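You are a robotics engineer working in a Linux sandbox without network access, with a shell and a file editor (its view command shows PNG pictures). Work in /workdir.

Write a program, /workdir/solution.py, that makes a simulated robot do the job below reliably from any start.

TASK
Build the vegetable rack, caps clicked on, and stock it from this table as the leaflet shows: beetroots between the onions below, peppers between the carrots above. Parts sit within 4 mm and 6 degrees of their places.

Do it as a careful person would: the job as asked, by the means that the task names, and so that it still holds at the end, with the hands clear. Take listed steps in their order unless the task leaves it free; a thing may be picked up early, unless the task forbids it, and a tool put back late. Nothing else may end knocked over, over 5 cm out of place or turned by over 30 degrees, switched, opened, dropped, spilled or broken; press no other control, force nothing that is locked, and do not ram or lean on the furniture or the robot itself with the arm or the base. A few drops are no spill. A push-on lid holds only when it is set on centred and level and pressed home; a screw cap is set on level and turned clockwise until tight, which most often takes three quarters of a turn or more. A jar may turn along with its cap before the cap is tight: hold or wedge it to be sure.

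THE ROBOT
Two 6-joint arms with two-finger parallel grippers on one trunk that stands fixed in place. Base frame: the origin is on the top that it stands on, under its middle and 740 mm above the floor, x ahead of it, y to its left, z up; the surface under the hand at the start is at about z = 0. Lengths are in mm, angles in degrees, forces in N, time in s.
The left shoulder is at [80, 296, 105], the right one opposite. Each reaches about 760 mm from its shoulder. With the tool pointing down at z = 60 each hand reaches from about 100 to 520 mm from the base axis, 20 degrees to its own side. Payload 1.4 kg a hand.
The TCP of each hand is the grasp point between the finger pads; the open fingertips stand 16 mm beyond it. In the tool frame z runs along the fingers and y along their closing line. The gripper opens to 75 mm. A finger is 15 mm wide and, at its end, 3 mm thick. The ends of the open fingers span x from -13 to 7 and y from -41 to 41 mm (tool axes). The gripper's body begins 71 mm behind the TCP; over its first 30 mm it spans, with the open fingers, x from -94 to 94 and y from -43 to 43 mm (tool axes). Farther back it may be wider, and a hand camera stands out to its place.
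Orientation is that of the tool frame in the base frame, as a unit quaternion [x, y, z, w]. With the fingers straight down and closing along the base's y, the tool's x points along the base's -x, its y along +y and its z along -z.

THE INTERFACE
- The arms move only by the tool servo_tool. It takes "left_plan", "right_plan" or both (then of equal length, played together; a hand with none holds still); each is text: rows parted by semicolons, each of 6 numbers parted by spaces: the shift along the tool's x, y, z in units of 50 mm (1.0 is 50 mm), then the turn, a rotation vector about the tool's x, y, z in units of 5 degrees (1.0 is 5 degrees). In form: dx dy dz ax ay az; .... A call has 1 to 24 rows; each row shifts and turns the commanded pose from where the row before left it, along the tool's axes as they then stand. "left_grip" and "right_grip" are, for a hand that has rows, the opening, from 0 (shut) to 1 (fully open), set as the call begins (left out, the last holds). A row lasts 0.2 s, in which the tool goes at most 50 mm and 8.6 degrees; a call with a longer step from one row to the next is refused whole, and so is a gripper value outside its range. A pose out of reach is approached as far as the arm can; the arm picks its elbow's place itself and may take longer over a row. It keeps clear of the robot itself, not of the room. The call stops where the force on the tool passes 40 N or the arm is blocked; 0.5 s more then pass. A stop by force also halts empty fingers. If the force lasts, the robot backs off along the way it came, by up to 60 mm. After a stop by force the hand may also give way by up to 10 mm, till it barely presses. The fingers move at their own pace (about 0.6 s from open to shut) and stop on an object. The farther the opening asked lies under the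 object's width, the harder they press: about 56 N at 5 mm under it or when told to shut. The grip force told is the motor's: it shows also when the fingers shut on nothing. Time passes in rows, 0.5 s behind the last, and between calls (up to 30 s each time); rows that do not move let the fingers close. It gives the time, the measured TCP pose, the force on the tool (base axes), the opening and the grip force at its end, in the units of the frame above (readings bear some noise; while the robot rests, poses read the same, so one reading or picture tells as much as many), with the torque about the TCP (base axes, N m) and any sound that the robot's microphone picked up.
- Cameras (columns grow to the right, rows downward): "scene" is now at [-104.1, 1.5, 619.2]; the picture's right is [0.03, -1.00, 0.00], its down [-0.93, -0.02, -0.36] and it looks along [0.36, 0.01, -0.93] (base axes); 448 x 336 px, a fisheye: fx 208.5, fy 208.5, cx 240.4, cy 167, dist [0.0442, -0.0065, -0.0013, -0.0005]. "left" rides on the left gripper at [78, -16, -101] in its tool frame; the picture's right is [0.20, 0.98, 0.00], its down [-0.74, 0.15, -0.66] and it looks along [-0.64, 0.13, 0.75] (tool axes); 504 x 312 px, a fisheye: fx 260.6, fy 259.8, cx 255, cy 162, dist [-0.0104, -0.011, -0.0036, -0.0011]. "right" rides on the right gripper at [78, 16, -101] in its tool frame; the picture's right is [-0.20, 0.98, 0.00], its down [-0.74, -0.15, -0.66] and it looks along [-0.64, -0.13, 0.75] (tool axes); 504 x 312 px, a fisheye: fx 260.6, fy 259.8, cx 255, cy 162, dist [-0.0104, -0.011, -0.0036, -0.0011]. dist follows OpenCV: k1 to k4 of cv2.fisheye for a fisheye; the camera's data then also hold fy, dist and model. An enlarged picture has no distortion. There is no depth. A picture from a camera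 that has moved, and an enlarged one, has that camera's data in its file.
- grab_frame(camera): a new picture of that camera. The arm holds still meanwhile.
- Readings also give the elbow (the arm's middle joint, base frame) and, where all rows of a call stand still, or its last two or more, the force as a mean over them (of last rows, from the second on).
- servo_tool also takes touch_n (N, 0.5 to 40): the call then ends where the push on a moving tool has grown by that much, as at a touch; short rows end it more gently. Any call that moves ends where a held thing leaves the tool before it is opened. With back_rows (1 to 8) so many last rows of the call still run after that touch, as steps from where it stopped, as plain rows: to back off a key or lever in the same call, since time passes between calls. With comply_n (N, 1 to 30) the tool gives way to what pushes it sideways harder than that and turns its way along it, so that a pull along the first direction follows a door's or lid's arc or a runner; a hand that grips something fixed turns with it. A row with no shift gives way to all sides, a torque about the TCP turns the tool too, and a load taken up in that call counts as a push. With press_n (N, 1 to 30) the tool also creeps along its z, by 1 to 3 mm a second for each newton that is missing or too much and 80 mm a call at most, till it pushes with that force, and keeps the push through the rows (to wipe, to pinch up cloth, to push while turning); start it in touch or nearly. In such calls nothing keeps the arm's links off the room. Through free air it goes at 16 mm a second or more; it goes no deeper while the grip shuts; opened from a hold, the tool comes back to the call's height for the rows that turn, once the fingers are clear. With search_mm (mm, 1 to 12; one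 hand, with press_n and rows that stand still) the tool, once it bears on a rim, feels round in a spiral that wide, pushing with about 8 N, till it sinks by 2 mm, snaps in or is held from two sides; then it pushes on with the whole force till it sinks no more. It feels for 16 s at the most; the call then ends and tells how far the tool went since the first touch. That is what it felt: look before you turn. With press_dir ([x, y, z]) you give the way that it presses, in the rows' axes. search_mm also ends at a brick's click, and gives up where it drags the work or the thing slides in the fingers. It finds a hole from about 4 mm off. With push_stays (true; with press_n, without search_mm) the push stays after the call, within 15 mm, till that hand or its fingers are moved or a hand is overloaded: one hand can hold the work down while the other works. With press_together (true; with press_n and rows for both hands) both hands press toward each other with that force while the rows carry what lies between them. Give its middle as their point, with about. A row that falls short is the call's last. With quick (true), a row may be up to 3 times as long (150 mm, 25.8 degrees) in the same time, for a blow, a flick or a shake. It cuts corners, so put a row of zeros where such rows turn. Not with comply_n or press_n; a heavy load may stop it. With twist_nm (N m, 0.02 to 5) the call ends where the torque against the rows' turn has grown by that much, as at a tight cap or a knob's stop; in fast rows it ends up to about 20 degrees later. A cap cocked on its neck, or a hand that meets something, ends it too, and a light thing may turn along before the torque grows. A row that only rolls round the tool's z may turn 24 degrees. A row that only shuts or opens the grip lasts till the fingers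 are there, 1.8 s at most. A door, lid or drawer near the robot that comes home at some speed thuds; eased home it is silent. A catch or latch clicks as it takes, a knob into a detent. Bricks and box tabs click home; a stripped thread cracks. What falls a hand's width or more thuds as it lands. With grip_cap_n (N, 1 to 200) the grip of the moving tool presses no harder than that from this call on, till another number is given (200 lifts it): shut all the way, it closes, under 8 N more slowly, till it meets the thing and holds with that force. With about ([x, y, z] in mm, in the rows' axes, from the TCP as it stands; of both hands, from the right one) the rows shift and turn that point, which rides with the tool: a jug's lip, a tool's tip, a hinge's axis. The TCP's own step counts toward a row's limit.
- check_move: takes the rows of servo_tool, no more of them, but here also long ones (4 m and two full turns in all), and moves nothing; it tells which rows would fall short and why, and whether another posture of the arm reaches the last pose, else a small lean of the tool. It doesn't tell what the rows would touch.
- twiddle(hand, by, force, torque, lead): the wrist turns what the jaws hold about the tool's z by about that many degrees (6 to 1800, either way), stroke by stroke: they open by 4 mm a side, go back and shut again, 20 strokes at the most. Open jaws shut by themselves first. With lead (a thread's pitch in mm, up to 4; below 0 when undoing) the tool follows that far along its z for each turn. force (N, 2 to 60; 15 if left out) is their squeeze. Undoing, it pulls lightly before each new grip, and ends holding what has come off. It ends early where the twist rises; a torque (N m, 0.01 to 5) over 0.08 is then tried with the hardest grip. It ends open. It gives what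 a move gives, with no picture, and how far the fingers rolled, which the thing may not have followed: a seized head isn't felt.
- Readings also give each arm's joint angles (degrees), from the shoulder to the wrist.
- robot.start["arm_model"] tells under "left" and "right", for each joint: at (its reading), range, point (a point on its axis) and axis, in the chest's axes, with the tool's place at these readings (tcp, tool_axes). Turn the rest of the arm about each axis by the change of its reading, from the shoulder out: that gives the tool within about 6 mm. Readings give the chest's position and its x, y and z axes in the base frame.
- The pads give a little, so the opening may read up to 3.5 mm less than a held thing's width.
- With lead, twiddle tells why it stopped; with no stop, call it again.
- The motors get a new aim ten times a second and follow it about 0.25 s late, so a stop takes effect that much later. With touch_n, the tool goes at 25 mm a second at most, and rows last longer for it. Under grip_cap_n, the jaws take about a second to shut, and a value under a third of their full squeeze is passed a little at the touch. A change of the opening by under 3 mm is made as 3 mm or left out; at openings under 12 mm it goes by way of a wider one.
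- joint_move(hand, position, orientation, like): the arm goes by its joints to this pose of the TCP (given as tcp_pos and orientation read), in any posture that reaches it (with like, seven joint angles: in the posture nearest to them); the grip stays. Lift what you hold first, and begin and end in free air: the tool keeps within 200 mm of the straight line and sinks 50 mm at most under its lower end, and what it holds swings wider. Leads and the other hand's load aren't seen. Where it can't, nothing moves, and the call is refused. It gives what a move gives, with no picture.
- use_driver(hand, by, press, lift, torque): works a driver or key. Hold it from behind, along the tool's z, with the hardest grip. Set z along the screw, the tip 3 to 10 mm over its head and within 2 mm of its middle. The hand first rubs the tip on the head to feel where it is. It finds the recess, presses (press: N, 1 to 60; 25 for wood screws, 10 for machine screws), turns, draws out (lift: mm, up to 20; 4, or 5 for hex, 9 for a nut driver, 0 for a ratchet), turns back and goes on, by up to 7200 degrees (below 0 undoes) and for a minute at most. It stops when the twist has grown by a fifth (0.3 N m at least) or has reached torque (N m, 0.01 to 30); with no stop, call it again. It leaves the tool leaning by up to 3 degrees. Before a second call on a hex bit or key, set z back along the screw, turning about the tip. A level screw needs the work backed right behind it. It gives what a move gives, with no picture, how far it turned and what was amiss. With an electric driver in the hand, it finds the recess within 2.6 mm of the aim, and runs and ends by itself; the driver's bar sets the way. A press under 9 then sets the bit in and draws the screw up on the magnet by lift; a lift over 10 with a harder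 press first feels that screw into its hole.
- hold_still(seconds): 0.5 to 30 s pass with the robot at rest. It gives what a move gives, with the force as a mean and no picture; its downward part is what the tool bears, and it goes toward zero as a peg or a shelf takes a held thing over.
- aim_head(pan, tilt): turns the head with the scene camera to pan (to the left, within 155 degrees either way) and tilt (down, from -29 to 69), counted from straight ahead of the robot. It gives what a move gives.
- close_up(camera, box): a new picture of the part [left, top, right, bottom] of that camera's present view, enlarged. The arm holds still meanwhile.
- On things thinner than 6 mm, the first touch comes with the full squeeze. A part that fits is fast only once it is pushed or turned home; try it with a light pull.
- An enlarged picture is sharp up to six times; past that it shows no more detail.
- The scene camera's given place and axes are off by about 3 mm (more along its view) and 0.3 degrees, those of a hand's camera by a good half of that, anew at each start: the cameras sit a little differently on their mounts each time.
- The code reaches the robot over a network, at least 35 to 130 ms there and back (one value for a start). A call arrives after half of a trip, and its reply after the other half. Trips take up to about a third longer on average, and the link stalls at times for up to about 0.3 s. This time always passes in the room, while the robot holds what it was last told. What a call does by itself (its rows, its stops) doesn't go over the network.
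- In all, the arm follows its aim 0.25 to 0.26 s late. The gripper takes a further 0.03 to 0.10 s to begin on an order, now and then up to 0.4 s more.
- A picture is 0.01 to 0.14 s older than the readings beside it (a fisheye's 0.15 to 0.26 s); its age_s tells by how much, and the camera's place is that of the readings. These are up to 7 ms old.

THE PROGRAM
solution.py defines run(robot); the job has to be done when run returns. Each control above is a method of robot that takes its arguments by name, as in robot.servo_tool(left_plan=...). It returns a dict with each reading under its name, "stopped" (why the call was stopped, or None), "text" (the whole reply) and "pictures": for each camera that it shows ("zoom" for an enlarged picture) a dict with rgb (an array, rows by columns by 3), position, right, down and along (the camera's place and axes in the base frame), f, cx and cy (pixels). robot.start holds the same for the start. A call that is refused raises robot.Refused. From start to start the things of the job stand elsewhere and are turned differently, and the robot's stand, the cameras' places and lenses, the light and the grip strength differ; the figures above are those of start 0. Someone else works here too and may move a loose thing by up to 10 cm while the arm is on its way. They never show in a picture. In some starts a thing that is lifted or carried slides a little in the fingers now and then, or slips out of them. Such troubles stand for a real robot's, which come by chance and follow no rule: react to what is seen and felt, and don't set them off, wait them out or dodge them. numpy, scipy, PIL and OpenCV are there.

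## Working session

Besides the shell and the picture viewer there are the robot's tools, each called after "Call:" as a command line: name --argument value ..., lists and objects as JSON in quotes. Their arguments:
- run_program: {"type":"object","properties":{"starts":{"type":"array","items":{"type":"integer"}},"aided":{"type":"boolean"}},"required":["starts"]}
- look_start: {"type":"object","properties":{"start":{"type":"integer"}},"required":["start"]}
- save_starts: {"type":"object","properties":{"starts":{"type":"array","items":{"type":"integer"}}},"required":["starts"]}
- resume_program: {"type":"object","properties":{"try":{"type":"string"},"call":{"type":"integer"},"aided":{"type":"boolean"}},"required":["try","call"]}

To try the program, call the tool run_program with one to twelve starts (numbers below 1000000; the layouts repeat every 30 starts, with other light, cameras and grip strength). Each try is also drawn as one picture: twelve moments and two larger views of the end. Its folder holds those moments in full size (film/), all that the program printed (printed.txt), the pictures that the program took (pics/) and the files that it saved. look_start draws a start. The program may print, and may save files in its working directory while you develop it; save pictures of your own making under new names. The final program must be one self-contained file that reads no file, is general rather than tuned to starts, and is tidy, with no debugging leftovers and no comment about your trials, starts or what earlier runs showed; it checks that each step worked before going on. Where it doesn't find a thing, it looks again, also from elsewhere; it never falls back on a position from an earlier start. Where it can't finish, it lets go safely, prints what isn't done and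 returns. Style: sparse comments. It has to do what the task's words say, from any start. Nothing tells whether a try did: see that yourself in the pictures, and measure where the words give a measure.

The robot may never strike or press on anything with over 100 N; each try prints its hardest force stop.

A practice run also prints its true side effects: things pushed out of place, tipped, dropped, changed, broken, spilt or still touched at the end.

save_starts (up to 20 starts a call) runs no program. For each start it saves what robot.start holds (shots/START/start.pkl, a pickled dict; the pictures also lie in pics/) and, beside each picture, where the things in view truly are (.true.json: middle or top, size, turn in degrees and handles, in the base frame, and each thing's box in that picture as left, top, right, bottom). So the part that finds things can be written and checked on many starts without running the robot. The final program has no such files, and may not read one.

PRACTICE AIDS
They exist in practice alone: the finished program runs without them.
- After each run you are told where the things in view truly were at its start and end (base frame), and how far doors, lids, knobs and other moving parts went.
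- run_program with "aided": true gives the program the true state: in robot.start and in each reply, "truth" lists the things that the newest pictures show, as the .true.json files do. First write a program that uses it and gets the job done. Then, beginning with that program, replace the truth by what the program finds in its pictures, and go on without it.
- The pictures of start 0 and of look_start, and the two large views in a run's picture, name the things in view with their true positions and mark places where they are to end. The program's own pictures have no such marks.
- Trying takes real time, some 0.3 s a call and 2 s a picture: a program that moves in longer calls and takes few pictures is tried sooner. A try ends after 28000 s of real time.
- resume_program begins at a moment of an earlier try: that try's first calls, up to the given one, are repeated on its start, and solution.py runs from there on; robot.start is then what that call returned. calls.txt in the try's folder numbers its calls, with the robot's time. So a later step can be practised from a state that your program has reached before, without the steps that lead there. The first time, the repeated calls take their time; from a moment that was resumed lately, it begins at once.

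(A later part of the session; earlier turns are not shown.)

```bash
cd /workdir; cat src/p1_geometry.py src/p2_vision.py
```

```text
"""Builds the vegetable rack and stocks it as the leaflet shows.

Lengths are in mm and angles in degrees. A pose is a 4 x 4 matrix, and a step
is a shift followed by a rotation vector, both along the world's axes.
"""
import contextlib
import copy
import itertools

import cv2
import numpy as np
from scipy.optimize import linear_sum_assignment
from scipy.sparse.csgraph import dijkstra
from scipy.spatial.transform import Rotation

norm = np.linalg.norm


class Setback(Exception):
    """A step did not work out; the table has to be looked at again."""


# ---------------------------------------------------------------- geometry

def shift(x=0.0, y=0.0, z=0.0):
    place = np.stack(np.broadcast_arrays(x, y, z), -1)
    pose = np.tile(np.eye(4), place.shape[:-1] + (1, 1))
    pose[..., :3, 3] = place
    return pose


def turn(axis, angle):
    i, j = {"x": (1, 2), "y": (2, 0), "z": (0, 1)}[axis]
    angle = np.radians(angle)
    pose = np.tile(np.eye(4), np.shape(angle) + (1, 1))
    pose[..., i, i] = pose[..., j, j] = np.cos(angle)
    pose[..., j, i] = np.sin(angle)
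    pose[..., i, j] = -np.sin(angle)
    return pose


def inv(pose):
    return np.linalg.inv(pose)


def apply(pose, points):
    return np.asarray(points) @ np.swapaxes(pose[..., :3, :3], -1, -2) + pose[..., None, :3, 3]


def unit(vectors):
    return vectors / (norm(vectors, axis=-1, keepdims=True) + 1e-12)


def stepped(pose, step):
    step = np.asarray(step, float)
    spin = Rotation.from_rotvec(step[..., 3:].reshape(-1, 3), degrees=True).as_matrix()
    result = shift(*np.moveaxis(pose[..., :3, 3] + step[..., :3], -1, 0))
    result[..., :3, :3] = spin.reshape(step.shape[:-1] + (3, 3)) @ pose[..., :3, :3]
    return result


def step_between(a, b):
    spin = b[..., :3, :3] @ np.swapaxes(a[..., :3, :3], -1, -2)
    angles = Rotation.from_matrix(spin.reshape(-1, 3, 3)).as_rotvec(degrees=True)
    return np.concatenate([b[..., :3, 3] - a[..., :3, 3], angles.reshape(spin.shape[:-1])], -1)


def distance(a, b):
    return norm(a[..., :3, 3] - b[..., :3, 3], axis=-1)


def tilt(pose):
    return np.degrees(np.arccos(np.clip(pose[..., 2, 2], -1, 1)))


def heading(pose):
    return np.degrees(np.arctan2(pose[..., 1, 0], pose[..., 0, 0]))


def levelled(pose, height):
    return shift(pose[0, 3], pose[1, 3], height) @ turn("z", heading(pose))


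def grid(*axes):
    return np.array(list(itertools.product(*axes)), float)


def span(reach, pitch):
    count = int(reach / pitch)
    return pitch * np.arange(-count, count + 1)


def spread(frame, sigmas):
    """Covariance of a step, from sigmas along and about the axes of frame."""
    gain = np.kron(np.eye(2), frame[:3, :3]) * sigmas
    return gain @ gain.T


def carried(cover, source, target):
    """The covariance of a step of source, as it shows at target."""
    gain = np.eye(6)
    gain[:3, 3:] = np.radians(np.cross(np.eye(3), target[:3, 3] - source[:3, 3]).T)
    return gain @ cover @ gain.T


def slopes(function, at, size=0.01):
    """Derivative of a pose with respect to each of its parameters, as steps."""
    return step_between(function(at), function(at + size * np.eye(len(at)))).T / size


def ramp(value, zero, one):
    return np.clip((value - zero) / (one - zero), 0, 1)


# ------------------------------------------------------------------ shapes

class Shape:
    """A thing as a union of convex parts, true to rough mm; edges mislead inside a box of half size blurred."""

    def __init__(self, colour, parts, rough=0.1, blurred=(0, 0, 0)):
        self.colour, self.rough, self.blurred = colour, rough, blurred
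        self.points = np.vstack(parts)
        self.cuts = np.cumsum([0] + [len(part) for part in parts])


def ring(radius, z, centre=(0, 0), count=32):
    angle = np.arange(count) * 2 * np.pi / count
    return np.c_[centre[0] + radius * np.cos(angle), centre[1] + radius * np.sin(angle), np.full(count, z)]


def turned(profile, centre=(0, 0)):
    return np.vstack([ring(radius, z, centre) for z, radius in profile])


def ball(radius, height, middle):
    angle = np.radians(np.arange(-82.5, 90, 15))
    return turned(zip(middle + height / 2 * np.sin(angle), radius * np.cos(angle)))


def bars(length, width, low, high, count=8):
    ends = np.linspace(-length / 2, length / 2, count + 1)
    return [grid(pair, (-width / 2, width / 2), (low, high)) for pair in zip(ends, ends[1:])]


def basket_wall(z, out):
    """Half length, half width and corner radius of a basket's wall."""
    grown = 0.099 * z + out
    return 107.5 + grown, 72.7 + grown, 10.7 + grown


def rounded_loop(a, b, radius, z):
    pieces = []
    for k, sign in enumerate(((1, 1), (-1, 1), (-1, -1), (1, -1))):
        angle = np.radians(90 * k + np.linspace(0, 90, 6))
        arc = np.multiply(sign, (a - radius, b - radius)) + radius * np.c_[np.cos(angle), np.sin(angle)]
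        following = arc[-1] * ((1, -1) if k % 2 else (-1, 1))
        pieces += [arc, np.linspace(arc[-1], following, 9 if k % 2 else 13)[1:-1]]
    loop = np.vstack(pieces)
    return np.c_[loop, np.full(len(loop), z)]


def basket_shape(colour, lug_radius, lug_foot):
    half, low, high = 0.92, 14.45, 47.8
    parts = []

    def band(loops, indices=None):
        for i in indices or range(len(loops[0])):
            parts.append(np.array([loop[j] for loop in loops for j in (i - 1, i)]))

    def wall(z, out):
        return rounded_loop(*basket_wall(z, out), z)

    parts.append(np.vstack([wall(0, 0), wall(3, 0)]))
    band([wall(0, 0), wall(0, -2 * half), wall(low, half), wall(low, -half)])
    band([wall(z, out) for z in (high, 59.8) for out in (-half, half)])
    band([rounded_loop(114.8 + x, 79.9 + x, 18 + x, 59.8 + y) for x, y, _ in ring(2.1, 0, count=12)])
    slots = ((15, 12.55, 6.28), (10, 11.83, 5.7))
    for side in range(4):
        (count, pitch, width), other = slots[side % 2], slots[1 - side % 2]
        first = (1 - count) / 2 * pitch - width / 2
        faces = []
        for z, out in itertools.product((low, high), (-half, half)):
            a, b, radius = basket_wall(z, out)
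            a, b = (b, a) if side % 2 else (a, b)
            angle = np.radians(np.linspace(180, 90, 4))
            line = [(-a, (other[0] - 1) / 2 * other[1] + other[2] / 2)]
            line += list(np.c_[radius - a + radius * np.cos(angle), b - radius + radius * np.sin(angle)])
            line += [(first + k * pitch + e, b) for k in range(count) for e in (0, width)]
            faces.append(apply(turn("z", 90 * side), np.c_[line, np.full(len(line), z)]))
        band(faces, [*range(1, 6), *range(7, len(faces[0]), 2)])
    for x, y in LUGS:
        parts.append(turned([(lug_foot, lug_radius), (RIM, lug_radius)], (x, y)))
        parts.append(grid((x, np.sign(x) * 113), (y - 1.5, y + 1.5), (lug_foot + 2, RIM - 2)))
    return Shape(colour, parts, blurred=(112, 80, 12))


LUGS = grid((-126.5, 126.5), (-50, 50))
RIM, FLOOR, RING_FOOT = 62.0, 3.0, 43.8
POST_LENGTH, SHOULDER = 190.0, 160.0
HOLDER_PLACES, HOLDER_FLOOR = (-90, -30, 30, 90), 6.0


def basket_screens():
    """A basket's floor and walls, each as a plane's normal and offset and as the corners of what it hides."""
    screens = [((0, 0, 1), 0, rounded_loop(*basket_wall(0, 1), 0))]
    for side in range(4):
        (a, b), (c, d) = (basket_wall(z, out)[:2][::1 - 2 * (side % 2)] for z, out in ((0, 1), (RIM, 3)))
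        corners = np.vstack([grid((-a, a), (b, b - 3), [0]), grid((-c, c), (d, d - 6), [RIM + 1])])
        screens.append((turn("z", 90 * side)[:3, 1], d - 3, apply(turn("z", 90 * side), corners)))
    return screens


SCREENS = basket_screens()
LUG_HULLS = {kind: np.array([turned([(foot, 13), (RIM, 13)], lug) for lug in LUGS])
             for kind, foot in (("green", 0), ("yellow", RING_FOOT))}
SHAPES = {
    "green": basket_shape("green", 11.5, 0.0),
    "yellow": basket_shape("yellow", 12.0, RING_FOOT),
    "holder": Shape("wood", bars(240, 64, 0, 5) + bars(231, 40, 0, 35.5)),
    "post": Shape("white", [turned([(z, 7.5), (z + 20, 7.5)]) for z in range(0, 160, 20)]
                  + [turned([(SHOULDER, 4.8), (186, 4.8), (POST_LENGTH, 2.4)])], 0.25),
    "cap": Shape("ruddy", [turned([(0, 10.7), (14, 10.8), (18, 10)])], 0.3),
    "onion": Shape("purple", [ball(25, 45, -2)], 0.8),
    "beetroot": Shape("purple", [ball(23, 43, -1.5)], 1.0),
    "pepper": Shape("pepper", [turned([(-37, 12), (-30, 19), (-12, 24), (8, 26), (18, 24), (25, 16)])], 1.2),
    "carrot": Shape("orange", [turned([(-72, 3), (-66, 6.5), (-30, 10.5), (10, 13.5), (50, 15.5), (66, 14.5),
                                       (72, 8)])], 1.0),
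}


# ------------------------------------------------------------------ vision

# Limits (from 0 to 1, from 1 to 0) on magenta = log(rb / gg) and warmth = log(r / b) / 2.
COLOURS = {
    "green": {"magenta": (-9, -8, -0.8, -0.3), "warmth": (-9, -8, 0.15, 0.35)},
    "yellow": {"magenta": (-9, -8, -0.8, -0.4), "warmth": (0.3, 0.55, 8, 9), "redness": (-0.05, 0.1, 8, 9)},
    "pepper": {"magenta": (-9, -8, -0.65, -0.4), "warmth": (0.1, 0.22, 8, 9), "redness": (-9, -8, 0.03, 0.15)},
    "orange": {"magenta": (-0.8, -0.55, 0.3, 0.6), "warmth": (0.5, 0.65, 8, 9)},
    "red": {"magenta": (0.45, 0.8, 8, 9), "warmth": (0.3, 0.5, 8, 9)},
    "ruddy": {"redness": (0.1, 0.25, 8, 9), "magenta": (-0.05, 0.15, 8, 9)},
    "purple": {"magenta": (-0.14, -0.02, 8, 9), "warmth": (0.12, 0.24, 0.62, 0.75)},
    "dusky": {"magenta": (-0.65, -0.4, 8, 9), "redness": (-0.12, 0.05, 8, 9), "warmth": (0.08, 0.2, 0.62, 0.75)},
    "wood": {"magenta": (-0.55, -0.4, 0.03, 0.15), "warmth": (0.14, 0.24, 0.62, 0.75)},
    "white": {"magenta": (-0.6, -0.35, 0.05, 0.2), "warmth": (-0.12, -0.04, 0.3, 0.4), "light": (50, 70, 998, 999)},
}
FAINT = ("white", "ruddy")  # Edges of these colours are told by contrast.
SCATTER = np.random.default_rng(0).normal(size=(2000, 6)) * np.linspace(0, 1, 2000)[:, None] ** 0.2


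class Shot:
    """A picture with its camera's pose, the doubt in that pose and the robot's outline."""

    def __init__(self, picture, pose, doubt):
        self.rgb = picture["rgb"].astype(np.float32)
        self.size = np.array(self.rgb.shape[1::-1])
        self.focal = np.array([picture["f"], picture.get("fy", picture["f"])])
        self.centre = np.array([picture["cx"], picture["cy"]]) - 0.5
        self.bend = picture["dist"] if picture.get("model") == "fisheye" else None
        self.pose, self.doubt = pose, doubt
        self.hidden = np.zeros(self.rgb.shape[:2], np.uint8)
        smooth = cv2.GaussianBlur(self.rgb, (0, 0), 0.7)
        r, g, b = np.moveaxis(np.log(smooth + 6), -1, 0)
        self.maps = {"magenta": r + b - 2 * g, "warmth": (r - b) / 2, "redness": r - g, "light": smooth.max(-1)}

    @property
    def eye(self):
        return self.pose[:3, 3]

    def colour(self, name):
        if name not in self.maps:
            self.maps[name] = np.min([np.minimum(ramp(self.maps[key], a, b), ramp(self.maps[key], d, c))
                                      for key, (a, b, c, d) in COLOURS[name].items()], 0)
        return self.maps[name]

    def pixels(self, points):
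        local = (points - self.eye) @ self.pose[:3, :3]
        flat, depth = local[..., :2], local[..., 2:]
        if self.bend is None:
            return self.centre + self.focal * flat / np.maximum(depth, 1)
        radius = norm(flat, axis=-1, keepdims=True) + 1e-9
        angle = np.minimum(np.arctan2(radius, depth), 1.5)
        angle = angle * np.polyval([*self.bend[::-1], 1], angle ** 2)
        return self.centre + self.focal * flat * angle / radius

    def sample(self, image, pixels, how=cv2.INTER_LINEAR):
        flat = np.asarray(pixels, np.float32).reshape(-1, 2)
        padded = np.resize(flat, (len(flat) // 1024 + 1, 1024, 2))
        values = cv2.remap(image, padded, None, how, borderMode=cv2.BORDER_REPLICATE)
        return values.reshape((-1,) + image.shape[2:])[:len(flat)].reshape(pixels.shape[:-1] + image.shape[2:])

    def shows(self, pixels, border=3):
        inside = ((pixels >= border) & (pixels < self.size - 1 - border)).all(-1)
        return inside & (self.sample(self.hidden, pixels, cv2.INTER_NEAREST) == 0)

    def without(self, parts):
        """The same picture, with what the convex parts cover counted as unseen."""
        shot = copy.copy(self)
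        shot.hidden = self.hidden.copy()
        for part in parts:
            front = part[(part - self.eye) @ self.pose[:3, 2] > 12]
            if len(front) > 2:
                corners = np.clip(self.pixels(front), -20000, 20000).astype(np.int32)
                cv2.fillConvexPoly(shot.hidden, cv2.convexHull(corners), 1)
        return shot

    def tinted(self, region):
        """The same picture, allowing for the green light on purple things within a convex region."""
        shot = copy.copy(self)
        inside = self.without([region]).hidden > self.hidden
        shot.maps = {**self.maps, "purple": np.where(inside, self.colour("dusky"), self.colour("purple"))}
        return shot

    def seen_share(self, shape, pose):
        return self.shows(self.pixels(apply(pose, shape.points))).mean()

    def box(self, points, margin):
        """A square part of the picture round points, for an enlarged picture."""
        pixels = np.clip(self.pixels(points), 0, self.size)
        low, high = pixels.min(0), pixels.max(0)
        size = np.minimum(max((high - low).max() + 2 * margin, self.size[0] / 6), self.size)
        corner = np.clip((low + high - size) / 2, 0, self.size - size)
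        return [int(value) for value in (*corner, *(corner + size))]

    def plan(self, name, height, area, pitch):
        """The map of that name as seen from above, at a height; also the points looked at."""
        xs, ys = (np.arange(low, high, pitch) for low, high in area)
        points = np.stack(np.broadcast_arrays(xs[:, None], ys, height), -1)
        pixels = self.pixels(points)
        return self.sample(self.colour(name), pixels) * self.shows(pixels, 0), points

    def outline(self, shape, pose, gap=1.4, pitch=4.0):
        """Points of the shape's silhouette that have gap pixels free outside, with pixels and normals."""
        pixels = np.clip(self.pixels(apply(pose, shape.points)), -2500, 2500).astype(np.float32)
        fine = np.round((pixels * 3 + 1) * 16).astype(np.int32)
        mask = np.zeros(self.size[::-1] * 3, np.uint8)
        edges = []
        for first, last in zip(shape.cuts, shape.cuts[1:]):
            hull = first + cv2.convexHull(pixels[first:last], returnPoints=False)[:, 0]
            cv2.fillConvexPoly(mask, fine[hull], 1, 8, 4)
            edges.append(np.c_[hull, np.append(hull[1:], hull[0])])
        a, b = np.vstack(edges).T
        along = pixels[b] - pixels[a]
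        length = norm(along, axis=1)
        run = np.cumsum(length)
        marks = np.arange(pitch / 2, run[-1], pitch)
        k = np.searchsorted(run, marks)
        share = ((run[k] - marks) / length[k])[:, None]
        points = shape.points[a[k]] * share + shape.points[b[k]] * (1 - share)
        normals = unit(along[k, ::-1] * (1, -1))
        spots = self.pixels(apply(pose, points))
        probes = spots[:, None] + np.r_[-1.4, np.linspace(0.6, gap, 6)][:, None] * normals[:, None]
        covered = self.sample(mask, probes * 3 + 1, cv2.INTER_NEAREST) > 0
        good = covered[:, 0] & ~covered[:, 1:].any(1) & self.shows(spots) & self.shows(probes[:, 0])
        good &= (np.abs(points) >= shape.blurred).any(1)
        return points[good], spots[good], normals[good]

    def edges(self, colour, spots, normals, reach):
        """Where the edge lies along each normal, to a fraction of a pixel, and whether it is clear."""
        offsets = np.arange(-reach - 2, reach + 2.1, 0.5)
        lines = spots[:, None] + offsets[:, None] * normals[:, None]
        inner = np.r_[np.ones(4), np.zeros(5)][None].astype(np.float32) / 4
        drop = inner - inner[:, ::-1]
        share = self.sample(self.colour(colour), lines)
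        if colour in FAINT:
            contrast = norm(cv2.filter2D(self.sample(self.rgb, lines), -1, drop), axis=-1)
            strength = cv2.filter2D(share, -1, inner) * contrast / (contrast + 9)
        else:
            strength = cv2.filter2D(share, -1, drop)
        strength, offsets = strength[:, 4:-4], offsets[4:-4]
        best = np.argmax(strength * (1 - 0.3 * np.abs(offsets) / reach), 1)
        found = spots + offsets[best, None] * normals
        near = np.arange(-2, 2.1, 0.25)
        rgb = self.sample(self.rgb, found[:, None] + near[:, None] * normals[:, None], cv2.INTER_CUBIC)
        if colour not in FAINT:
            rgb = rgb - 0.7 * rgb.mean(-1, keepdims=True)
        across = rgb[:, -3:].mean(1) - rgb[:, :3].mean(1)
        slope = np.maximum(np.einsum("ijk,ik->ij", np.diff(rgb, axis=1), across), 0) ** 2
        found = found + (slope @ (near[1:] - 0.125) / (slope.sum(1) + 1e-9))[:, None] * normals
        return found, strength[np.arange(len(best)), best] > 0.45

    def scores(self, shape, pose, candidates, depths=(1.5, 4.0)):
        """How well the silhouette fits the picture at each of the candidate poses near pose."""
        points, spots, normals = self.outline(shape, pose, gap=8, pitch=3)
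        if len(points) < 12:
            return np.zeros(len(candidates))
        keep = np.linspace(0, len(points) - 1, min(len(points), 90)).astype(int)
        points, normals = points[keep], normals[keep]
        zoom = self.focal[0] / distance(self.pose, pose)
        spots = self.pixels(apply(candidates, points))
        image, total, count = self.colour(shape.colour), 0, 0
        for depth in depths:
            inner, outer = (spots + sign * max(depth * zoom, 1) * normals for sign in (-1, 1))
            if shape.colour in FAINT:
                contrast = norm(self.sample(self.rgb, inner) - self.sample(self.rgb, outer), axis=-1)
                value = self.sample(image, inner) * contrast / (contrast + 9)
            else:
                value = self.sample(image, inner) - 0.7 * self.sample(image, outer)
            seen = self.shows(inner) & self.shows(outer)
            for basket in {"green", "yellow"} - {shape.colour}:
                seen &= self.sample(self.colour(basket), inner) < 0.9
            total, count = total + (value * seen).sum(1), count + seen.sum(1)
        return total / np.maximum(count, 0.7 * len(depths) * len(points))

    def search(self, shape, pose, candidates, depths=(1.5, 4.0)):
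        scores = self.scores(shape, pose, candidates, depths)
        return candidates[scores.argmax()], scores.max()

    def fit(self, shape, pose, cover, start=None, reaches=(6, 4, 3, 2, 2)):
        """Updates a pose and its covariance by the silhouette's edges; also tells the share that matched."""
        prior = inv(cover)
        nudges = np.vstack([np.zeros(6), 0.01 * np.eye(6)])
        now, swell = pose if start is None else start, np.zeros(3)
        slack = max(0.6, shape.rough * self.focal[0] / distance(self.pose, pose))
        for reach in np.maximum(reaches, round(3 * slack)):
            points, spots, normals = self.outline(shape, now, gap=1.4 if reach <= 3 else 2.5 * reach)
            if len(points) < 12:
                return pose, cover, 0.0
            found, clear = self.edges(shape.colour, spots, normals, reach)
            # All edges may seem a little too far out, more so at one end: three more unknowns.
            sides = (spots - spots.mean(0)) / np.ptp(spots, axis=0).max()
            ways = slack * np.c_[np.full(len(spots), 0.45 + 1.5 * shape.rough), 1.2 * sides].T
            for _ in range(3):
                misses = ((self.pixels(apply(stepped(now, nudges), points)) - found) * normals).sum(-1)
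                rates, misses = np.vstack([(misses[1:] - misses[0]) / 0.01, ways]), misses[0] + swell @ ways
                weights = clear / (1 + (misses / max(slack, reach / 4)) ** 2)
                weights *= min(1, 60 / (weights.sum() + 1e-9)) / slack ** 2
                info = (rates * weights) @ rates.T + np.diag([0] * 6 + [1] * 3)
                pull = rates @ (weights * misses) + np.r_[prior @ step_between(pose, now), swell]
                change = -np.linalg.solve(info + np.pad(prior, (0, 3)), pull)
                now, swell = stepped(now, change[:6]), swell + change[6:]
        matched = (clear & (np.abs(misses) < 2 * slack)).sum() / max(len(points), 30)
        info = info[:6, :6] - info[:6, 6:] @ np.linalg.solve(info[6:, 6:], info[6:, :6])
        doubt = carried(self.doubt, self.pose, now) + np.diag([shape.rough ** 2 / 4] * 3 + [0] * 3)
        blur = inv(np.eye(6) + info @ doubt)
        cover = inv(prior + blur @ info)
        return stepped(pose, cover @ blur @ (info + prior) @ step_between(pose, now)), cover, matched

    def locate(self, shape, pose, cover):
        """Searches as far as cover allows, then fits."""
        root = np.linalg.cholesky(cover + carried(self.doubt, self.pose, pose))
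        start, size = pose, np.ptp(shape.points, axis=0).min()
        for scale, depth in ((1.4, min(size / 4, 8)), (0.35, 4)):
            start, _ = self.search(shape, start, stepped(start, scale * SCATTER @ root.T), (depth / 2.5, depth))
        return self.fit(shape, pose, cover, start)


def patches(share, points, closing=1):
    """The connected patches of a plan view, each as its points."""
    kernel = cv2.getStructuringElement(cv2.MORPH_ELLIPSE, (2 * closing + 1,) * 2)
    mask = cv2.morphologyEx((share > 0.5).astype(np.uint8), cv2.MORPH_CLOSE, kernel)
    mask = cv2.morphologyEx(mask, cv2.MORPH_OPEN, np.ones((3, 3), np.uint8))
    count, labels, stats, _ = cv2.connectedComponentsWithStats(mask)
    return [points[labels == k] for k in range(1, count) if stats[k, cv2.CC_STAT_AREA] > 20]


def frame_of(patch):
    """Pose, length and width of the smallest rectangle round a patch."""
    (x, y), (length, width), angle = cv2.minAreaRect(patch[:, :2].astype(np.float32))
    if width > length:
        length, width, angle = width, length, angle + 90
    return shift(x, y, patch[0, 2]) @ turn("z", angle), length, width


# How each loose thing may rest: its pose over the surface, and the height at which it looks widest.
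RESTS = {
    "onion": [(shift(z=25), 25)],
    "beetroot": [(shift(z=23), 23)],
    "pepper": [(shift(z=38), 35)],
    "carrot": [(shift(z=13.5) @ turn("y", 86), 14)],
    "cap": [(shift(), 9)],
}
RED_OF_CAP = Shape("red", [turned([(0, 10.3), (17.5, 10.4)])])


def detect(shot, kind, floor, area):
    """Poses and scores of the things of a kind that rest at the height floor."""
    shape, found = RED_OF_CAP if kind == "cap" else SHAPES[kind], []
    size = np.ptp(shape.points, axis=0)
    for rest, middle in RESTS[kind]:
        for patch in patches(*shot.plan(shape.colour, floor + middle, area, 2), 2):
            if not 0.2 < 4 * len(patch) / (size[0] * size[2]) < 16:
                continue
            centre = shift(*patch.mean(0)[:2], floor)
            if tilt(rest) < 45:
                places = np.unique((patch[:, None, :2] + grid((-4, 4), (-4, 4))).reshape(-1, 2), axis=0)
                places = places[::len(places) // 2500 + 1]
                trials = [(centre @ rest, shift(places[:, 0], places[:, 1], floor) @ rest)]
            else:
                steps = grid(span(12, 2), span(12, 2), [0], [0], [0], span(9, 3))
                axis = np.linalg.eigh(np.cov(patch[:, :2].T))[1][:, 1]
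                along = np.degrees(np.arctan2(axis[1], axis[0]))
                poses = [centre @ turn("z", along + flip) @ rest for flip in (0, 180)]
                trials = [(pose, stepped(pose, steps)) for pose in poses]
            poses = np.vstack([candidates for _, candidates in trials])
            scores = np.concatenate([shot.scores(shape, *trial, (1.5, 4, size[0] / 4)) for trial in trials])
            while scores.max() > 0.45:
                best = scores.argmax()
                found.append((poses[best], scores[best]))
                scores[distance(poses, poses[best]) < max(size[0], 0.4 * size[2])] = 0
    return found


def purple_kind(shot, pose):
    spots = shot.pixels(pose[:3, 3] + grid(*[span(12, 6)] * 3))
    return "onion" if np.median(shot.sample(shot.maps["magenta"], spots)) > 0.25 else "beetroot"
```

```bash
cd /workdir; cat src/p3_arm.py
```

```text
# -------------------------------------------------------------------- arms

LOW = np.array([-148, -88, 2, -88, 25, -118.0])
HIGH = np.array([173, 118, 175, 88, 155, 118.0])
PARK = np.array([22, -38, 93, -2, 90, 0.0])
FRICTION = np.array([0.25, 0.55, 0.5, 0.28, 0.42, 0.4])
STIFFNESS = np.array([80, 80, 80, 10, 10, 10.0])
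PLAY = np.array([0.17, 0.1, 0.1, 0.1, 0.1, 0.1])
WIDEST = 75.0

# An arm's errors: joint offsets, a step of its foot, a step of its camera, sag per N m in three joints.
USUAL_ERRORS = np.r_[np.zeros(18), 0.07, 0.07, 0.4]
ERROR_SIGMAS = np.r_[[2.2] * 6, [5] * 3, [0.4] * 3, [1.8] * 3, [0.2] * 3, 0.05, 0.05, 0.25]


def balls(radius, *axes):
    centres = grid(*axes)
    return np.c_[centres, np.full(len(centres), radius)]


def bead_line(a, b, radius, count):
    return np.c_[np.linspace(a, b, count), np.full(count, radius)]


# The robot as groups of balls (x, y, z, radius). A finger's y counts from its pad.
FINGER = np.vstack([balls(thick / 2, xs, [thick / 2], [z]) for z, thick, xs in (
    (14.5, 3, (-5, 0, 5.5)), (8, 5.5, (-10, -3, 4)), (-1, 8.5, (-17, -7, 3)), (-12, 12, (-25, -12, 1)),
    (-24, 16, (-34, -18, -1)), (-37, 21, (-45, -24, -3.5)), (-52, 28, (-85, -59, -33, -7)))])
SPOKES = unit(grid(*[(-1, 0, 1)] * 3))
LINKS = (
    (0, bead_line((0, 0, 100), (0, 0, 264), 48, 4)),
    (1, bead_line((0, 0, 0), (50, 0, 50), 46, 2)),
    (1, bead_line((50, 0, 60), (245, 0, 60), 44, 5)),
    (2, np.array([(-40, 0, 15, 42), (0, 0, 0, 36), (0, 0, 45, 36), (0, 0, 78, 35)])),
    (3, balls(33, [-44], [0], (-108, -138))),
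    (3, balls(14, (-81, -56, -31, -7), (-35, -12, 12, 35), [-74])),
)


def chain(side, angles):
    """Frames of the upper arm, forearm, wrist and tool, counted from the arm's foot."""
    a = np.moveaxis(angles, -1, 0)
    upper = turn("z", -side * a[0]) @ shift(20, 0, 105) @ turn("y", a[1])
    fore = upper @ shift(z=264) @ turn("y", a[2] - 90)
    wrist = fore @ shift(245, 0, 60) @ turn("y", a[3]) @ shift(x=74)
    hand = wrist @ turn("z", side * (a[4] - 90)) @ turn("x", -side * a[5])
    return upper, fore, wrist, hand @ shift(166.3, 0, -44) @ turn("y", 90)


def solve(side, pose):
    """Joint angles for a tool pose counted from the arm's foot; nan out of reach."""
    hand = pose @ turn("y", -90) @ shift(-166.3, 0, 44)
    x, y, z = np.moveaxis(hand[..., :3, 3], -1, 0)
    bearing = np.degrees(np.arctan2(y, x))
    local = turn("z", -bearing) @ hand
    pitch = np.arctan2(-local[..., 2, 0], local[..., 0, 0])
    yaw = np.degrees(np.arcsin(np.clip(local[..., 1, 0], -1, 1)))
    roll = np.degrees(np.arctan2(-local[..., 1, 2], local[..., 1, 1]))
    out, up = np.hypot(x, y) - 20 - 74 * np.cos(pitch), z - 105 + 74 * np.sin(pitch)
    reach = np.hypot(out, up)
    cosine = (264 ** 2 + reach ** 2 - 245 ** 2 - 60 ** 2) / (2 * 264 * reach)
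    lean = np.arctan2(out, up) - np.arccos(np.where(np.abs(cosine) < 1, cosine, np.nan))
    fore = np.arctan2(60, 245) - np.arctan2(up - 264 * np.cos(lean), out - 264 * np.sin(lean))
    lean, fore, pitch = np.degrees([lean, fore, pitch])
    return np.stack([-side * bearing, lean, fore - lean + 90, pitch - fore, 90 + side * yaw, -side * roll], -1)


def facing(bearing, pitch, lean=0.0):
    """A tool orientation: pitch 90 points down, lean tips the fingers' closing line."""
    return turn("z", bearing) @ turn("x", lean) @ turn("y", np.add(pitch, 90))


def sag(raw, errors):
    wrist = 1.45 * np.cos(np.radians(raw[..., 1:4].sum(-1) - 90))
    elbow = wrist + 5.5 * np.cos(np.radians(raw[..., 1:3].sum(-1) - 104))
    shoulder = elbow + 8.9 * np.sin(np.radians(raw[..., 1]))
    bent = np.stack([shoulder, elbow, wrist], -1) * errors[..., 18:]
    return errors[..., :6] + bent @ np.eye(6)[1:4]


def camera_pose(picture):
    pose = shift(*picture["position"])
    pose[:3, :3] = Rotation.from_matrix(np.c_[picture["right"], picture["down"], picture["along"]]).as_matrix()
    return pose


def eased(count):
    share = np.arange(1, count + 1) / count
    return share - 0.8 * np.sin(2 * np.pi * share) / (2 * np.pi)


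class Arm:
    """One arm. Raw angles are the motors' readings; all other angles and poses are true ones."""

    def __init__(self, robot, name):
        self.robot, self.name = robot, name
        self.side = 1 if name == "left" else -1
        self.nominal_foot = shift(60, 300 * self.side)
        self.errors, self.error_cover = USUAL_ERRORS, np.diag(ERROR_SIGMAS ** 2)
        self.views, self.outings = [], 0
        self.held = self.grip = self.refuge = None
        self.clicks, self.lags = 0, np.array([-FRICTION, FRICTION])
        self.aim = self.read(robot.start)
        self.adrift = True
        picture = robot.start["pictures"][name]
        self.mount, self.lens = inv(self.aim) @ camera_pose(picture), Shot(picture, None, None)
        stalk = bead_line((-15, 0, -115), self.mount[:3, 3] + (7, 0, -10), 13, 6)
        self.groups = [*LINKS, (3, stalk[:-1]), (3, np.array([[*stalk[-1, :3], 24]]))]

    def read(self, reply):
        pose = shift(*reply[self.name + "_tcp_pos"])
        pose[:3, :3] = Rotation.from_quat(reply[self.name + "_orientation"]).as_matrix()
        told = np.delete(reply[self.name + "_joint angles"], 2)
        solved = solve(self.side, inv(self.nominal_foot) @ pose)
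        self.raw = np.where(np.abs(solved - told) < 1, (solved + told) / 2, told)
        self.opening = reply[self.name + "_opening"]
        self.force = np.array(reply[self.name + "_ft_force"])
        self.reply = reply
        self.clicks += "click" in reply["text"]
        return pose

    # The model

    @property
    def foot(self):
        return stepped(self.nominal_foot, self.errors[6:12])

    @property
    def angles(self):
        return self.raw + sag(self.raw, self.errors)

    @property
    def pose(self):
        return self.pose_at(self.angles)

    def pose_at(self, angles):
        return self.foot @ chain(self.side, angles)[3]

    def angles_for(self, pose):
        return solve(self.side, inv(self.foot) @ pose)

    def raw_for(self, angles):
        return angles - sag(angles - sag(angles, self.errors), self.errors)

    def leeway(self, angles):
        raw = self.raw_for(angles)
        return np.nan_to_num(np.minimum(raw - LOW, HIGH - raw).min(-1), nan=-90)

    def camera_at(self, raw, errors):
        tool = stepped(self.nominal_foot, errors[..., 6:12]) @ chain(self.side, raw + sag(raw, errors))[3]
        return tool @ stepped(self.mount, errors[..., 12:18])

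    def camera_slopes(self, raw):
        """How the errors show in the camera's pose, and what the joints' play adds to it."""
        rates = slopes(lambda errors: self.camera_at(raw, errors), self.errors)
        play = rates[:, :6] * PLAY
        return rates, play @ play.T + np.diag([0.3, 0.3, 0.3, 0.05, 0.05, 0.05]) ** 2

    def learn(self, raw, camera, cover):
        """Refits the errors with one more camera pose that is known from a picture."""
        self.views.append((raw, camera, cover))
        for _ in range(3):
            info = np.diag(ERROR_SIGMAS ** -2.0)
            pull = info @ (USUAL_ERRORS - self.errors)
            for raw, camera, cover in self.views[-40:] + self.views[:-40][:8]:
                rates, noise = self.camera_slopes(raw)
                miss = step_between(self.camera_at(raw, self.errors), camera)
                weight = inv(noise + cover)
                if len(self.views) > 5:
                    weight /= 1 + miss @ weight @ miss / 40
                info, pull = info + rates.T @ weight @ rates, pull + rates.T @ weight @ miss
            self.error_cover = inv(info)
            self.errors = self.errors + self.error_cover @ pull

    def body(self, angles, opening):
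        """The arm's groups of balls in the world."""
        frames = [self.foot @ frame for frame in chain(self.side, angles)]
        finger = FINGER + (0, opening / 2, 0, 0)
        groups = self.groups + [(3, finger), (3, finger * (1, -1, 1, 1))]
        return [(apply(frames[k], group[:, :3]), group[:, 3]) for k, group in groups]

    def hulls(self, margin):
        return [(centres[:, None] + (radii[:, None, None] + margin) * SPOKES).reshape(-1, 3)
                for centres, radii in self.body(self.angles, self.opening)]

    # Moving

    def play(self, raws, opening=None, **options):
        """Runs through raw angles, one to a row."""
        poses = self.nominal_foot @ chain(self.side, np.asarray(raws))[3]
        if opening is not None:
            options[self.name + "_grip"] = float(np.clip(opening / WIDEST, 0, 1))
        for first in range(0, len(poses), 24):
            part = poses[first:first + 24]
            steps = step_between(np.eye(4), inv(np.concatenate([[self.aim], part[:-1]])) @ part)
            rows = ";".join(" ".join(f"{value:.5f}" for value in row) for row in steps / np.repeat([50, 5], 3))
            now = self.read(self.robot.servo_tool(**{self.name + "_plan": rows}, **options))
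            self.aim = part[-1]
            if self.reply["stopped"]:
                self.aim, self.adrift = now, True
                raise Setback(self.reply["stopped"])

    def aimed(self):
        return solve(self.side, inv(self.nominal_foot) @ self.aim)

    def anchor(self):
        """Makes the robot's aim known again; the arm has to be in free air."""
        try:
            self.read(self.robot.joint_move(hand=self.name, position=self.aim[:3, 3].tolist(),
                                            orientation=Rotation.from_matrix(self.aim[:3, :3]).as_quat().tolist()))
            self.adrift = False
        except self.robot.Refused:
            pass

    def follow(self, path, pace, **options):
        """Goes along path(share), a curve of raw angles, in rows of at most pace mm."""
        count = 2
        while True:
            raws = path(np.r_[0, eased(count)][:, None])
            if np.isnan(raws).any():
                raise Setback("out of reach")
            poses = chain(self.side, raws)[3]
            steps = step_between(poses[:-1], poses[1:])
            if max(norm(steps[:, :3], axis=1).max() / pace, norm(steps[:, 3:], axis=1).max() / 7.5) <= 1:
                break
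            if count == 23:
                self.follow(lambda share: path(share / 2), pace, **options)
                return self.follow(lambda share: path(0.5 + share / 2), pace, **options)
            count += 1
        self.play(np.vstack([raws[1:], raws[-1]]), **options)

    def swing(self, angles, pace=45, **options):
        self.lags = (self.lags + (-FRICTION, FRICTION)) / 2
        start, end = self.aimed(), self.raw_for(angles) + self.lead()
        self.follow(lambda share: start + share * (end - start), pace, **options)

    def lead(self, force=(0, 0, 0), at=None):
        """How far the joints' aims must lead so that the hand bears its load and pushes with force at a point."""
        loads = [(self.pose[:3, 3] if at is None else at, force)]
        if self.held:
            loads.append(((self.pose @ self.grip)[:3, 3], (0, 0, WEIGHTS[self.held.kind])))
        rates = slopes(self.pose_at, self.angles)
        torque = sum(np.degrees(rates[:3].T @ push) + rates[3:].T @ np.cross(point - self.pose[:3, 3], push)
                     for point, push in loads)
        return np.degrees(torque / 1000 / STIFFNESS)

    def lag(self, sense):
        """How far the joints trail their aims as they turn backward (-1) or forward (1)."""
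        return self.lags[0] + (self.lags[1] - self.lags[0]) * (sense + 1) / 2

    def slide(self, pose, pace=14):
        """Moves the tool in a straight line."""
        start = self.pose
        step = step_between(start, pose)
        before = self.aimed() - self.raw
        ends = self.angles_for(stepped(start, np.array([[0.7], [1]]) * step))
        after = self.lead() + self.lag(np.tanh((ends[1] - ends[0]) / 0.08))

        def path(share):
            return self.raw_for(self.angles_for(stepped(start, share * step))) + before + share * (after - before)

        self.follow(path, pace)

    def settle(self, pose, point=(0, 0, 0), within=1.0, tries=5):
        """Creeps up on a pose in free air, learning the lags, until a point of the tool is close enough."""
        goal = self.raw_for(self.angles_for(pose))
        for attempt in range(tries):
            miss = apply(pose, [point])[0] - apply(self.pose, [point])[0]
            if norm(miss * (1, 1, 0.4)) < within:
                break
            if attempt and norm(miss) > 12:
                raise Setback("the hand is held up")
            sense = np.sign(goal - self.raw) * (np.abs(goal - self.raw) > 0.09)
            self.swing_raw(goal + self.lead() + self.lag(sense), 5)
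            gains = np.where(sense == [[-1], [1]], 0.8, 0.25) * np.abs(sense)
            self.lags = np.clip(self.lags + gains * np.clip(goal - self.raw, -0.5, 0.5), -1.6, 1.6)

    def swing_raw(self, end, pace=3):
        start = self.aimed()
        self.follow(lambda share: start + share * (end - start), pace)

    def lean(self, pose, force, point):
        """Aims at a pose and bears down on a point with a force, without pushing it sideways."""
        self.swing_raw(self.raw_for(self.angles_for(pose)) + self.lead((0, 0, -force), point), 8)

    def fingers(self, opening, **options):
        self.play([self.aimed()], opening, **options)
        self.play([self.aimed()])

    def look(self, points=None, margin=25):
        """A picture from the hand's camera, enlarged round points if there are any."""
        self.lens.pose = self.camera_at(self.raw, self.errors)
        if points is None:
            picture = self.robot.grab_frame(camera=self.name)["pictures"][self.name]
        else:
            picture = self.robot.close_up(camera=self.name, box=self.lens.box(points, margin))["pictures"]["zoom"]
        self.raw = solve(self.side, inv(self.nominal_foot) @ camera_pose(picture) @ inv(self.mount))
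        rates, noise = self.camera_slopes(self.raw)
        shot = Shot(picture, self.camera_at(self.raw, self.errors), noise + rates @ self.error_cover @ rates.T)
        return shot.without(self.hulls(1.5)[-2:])
```

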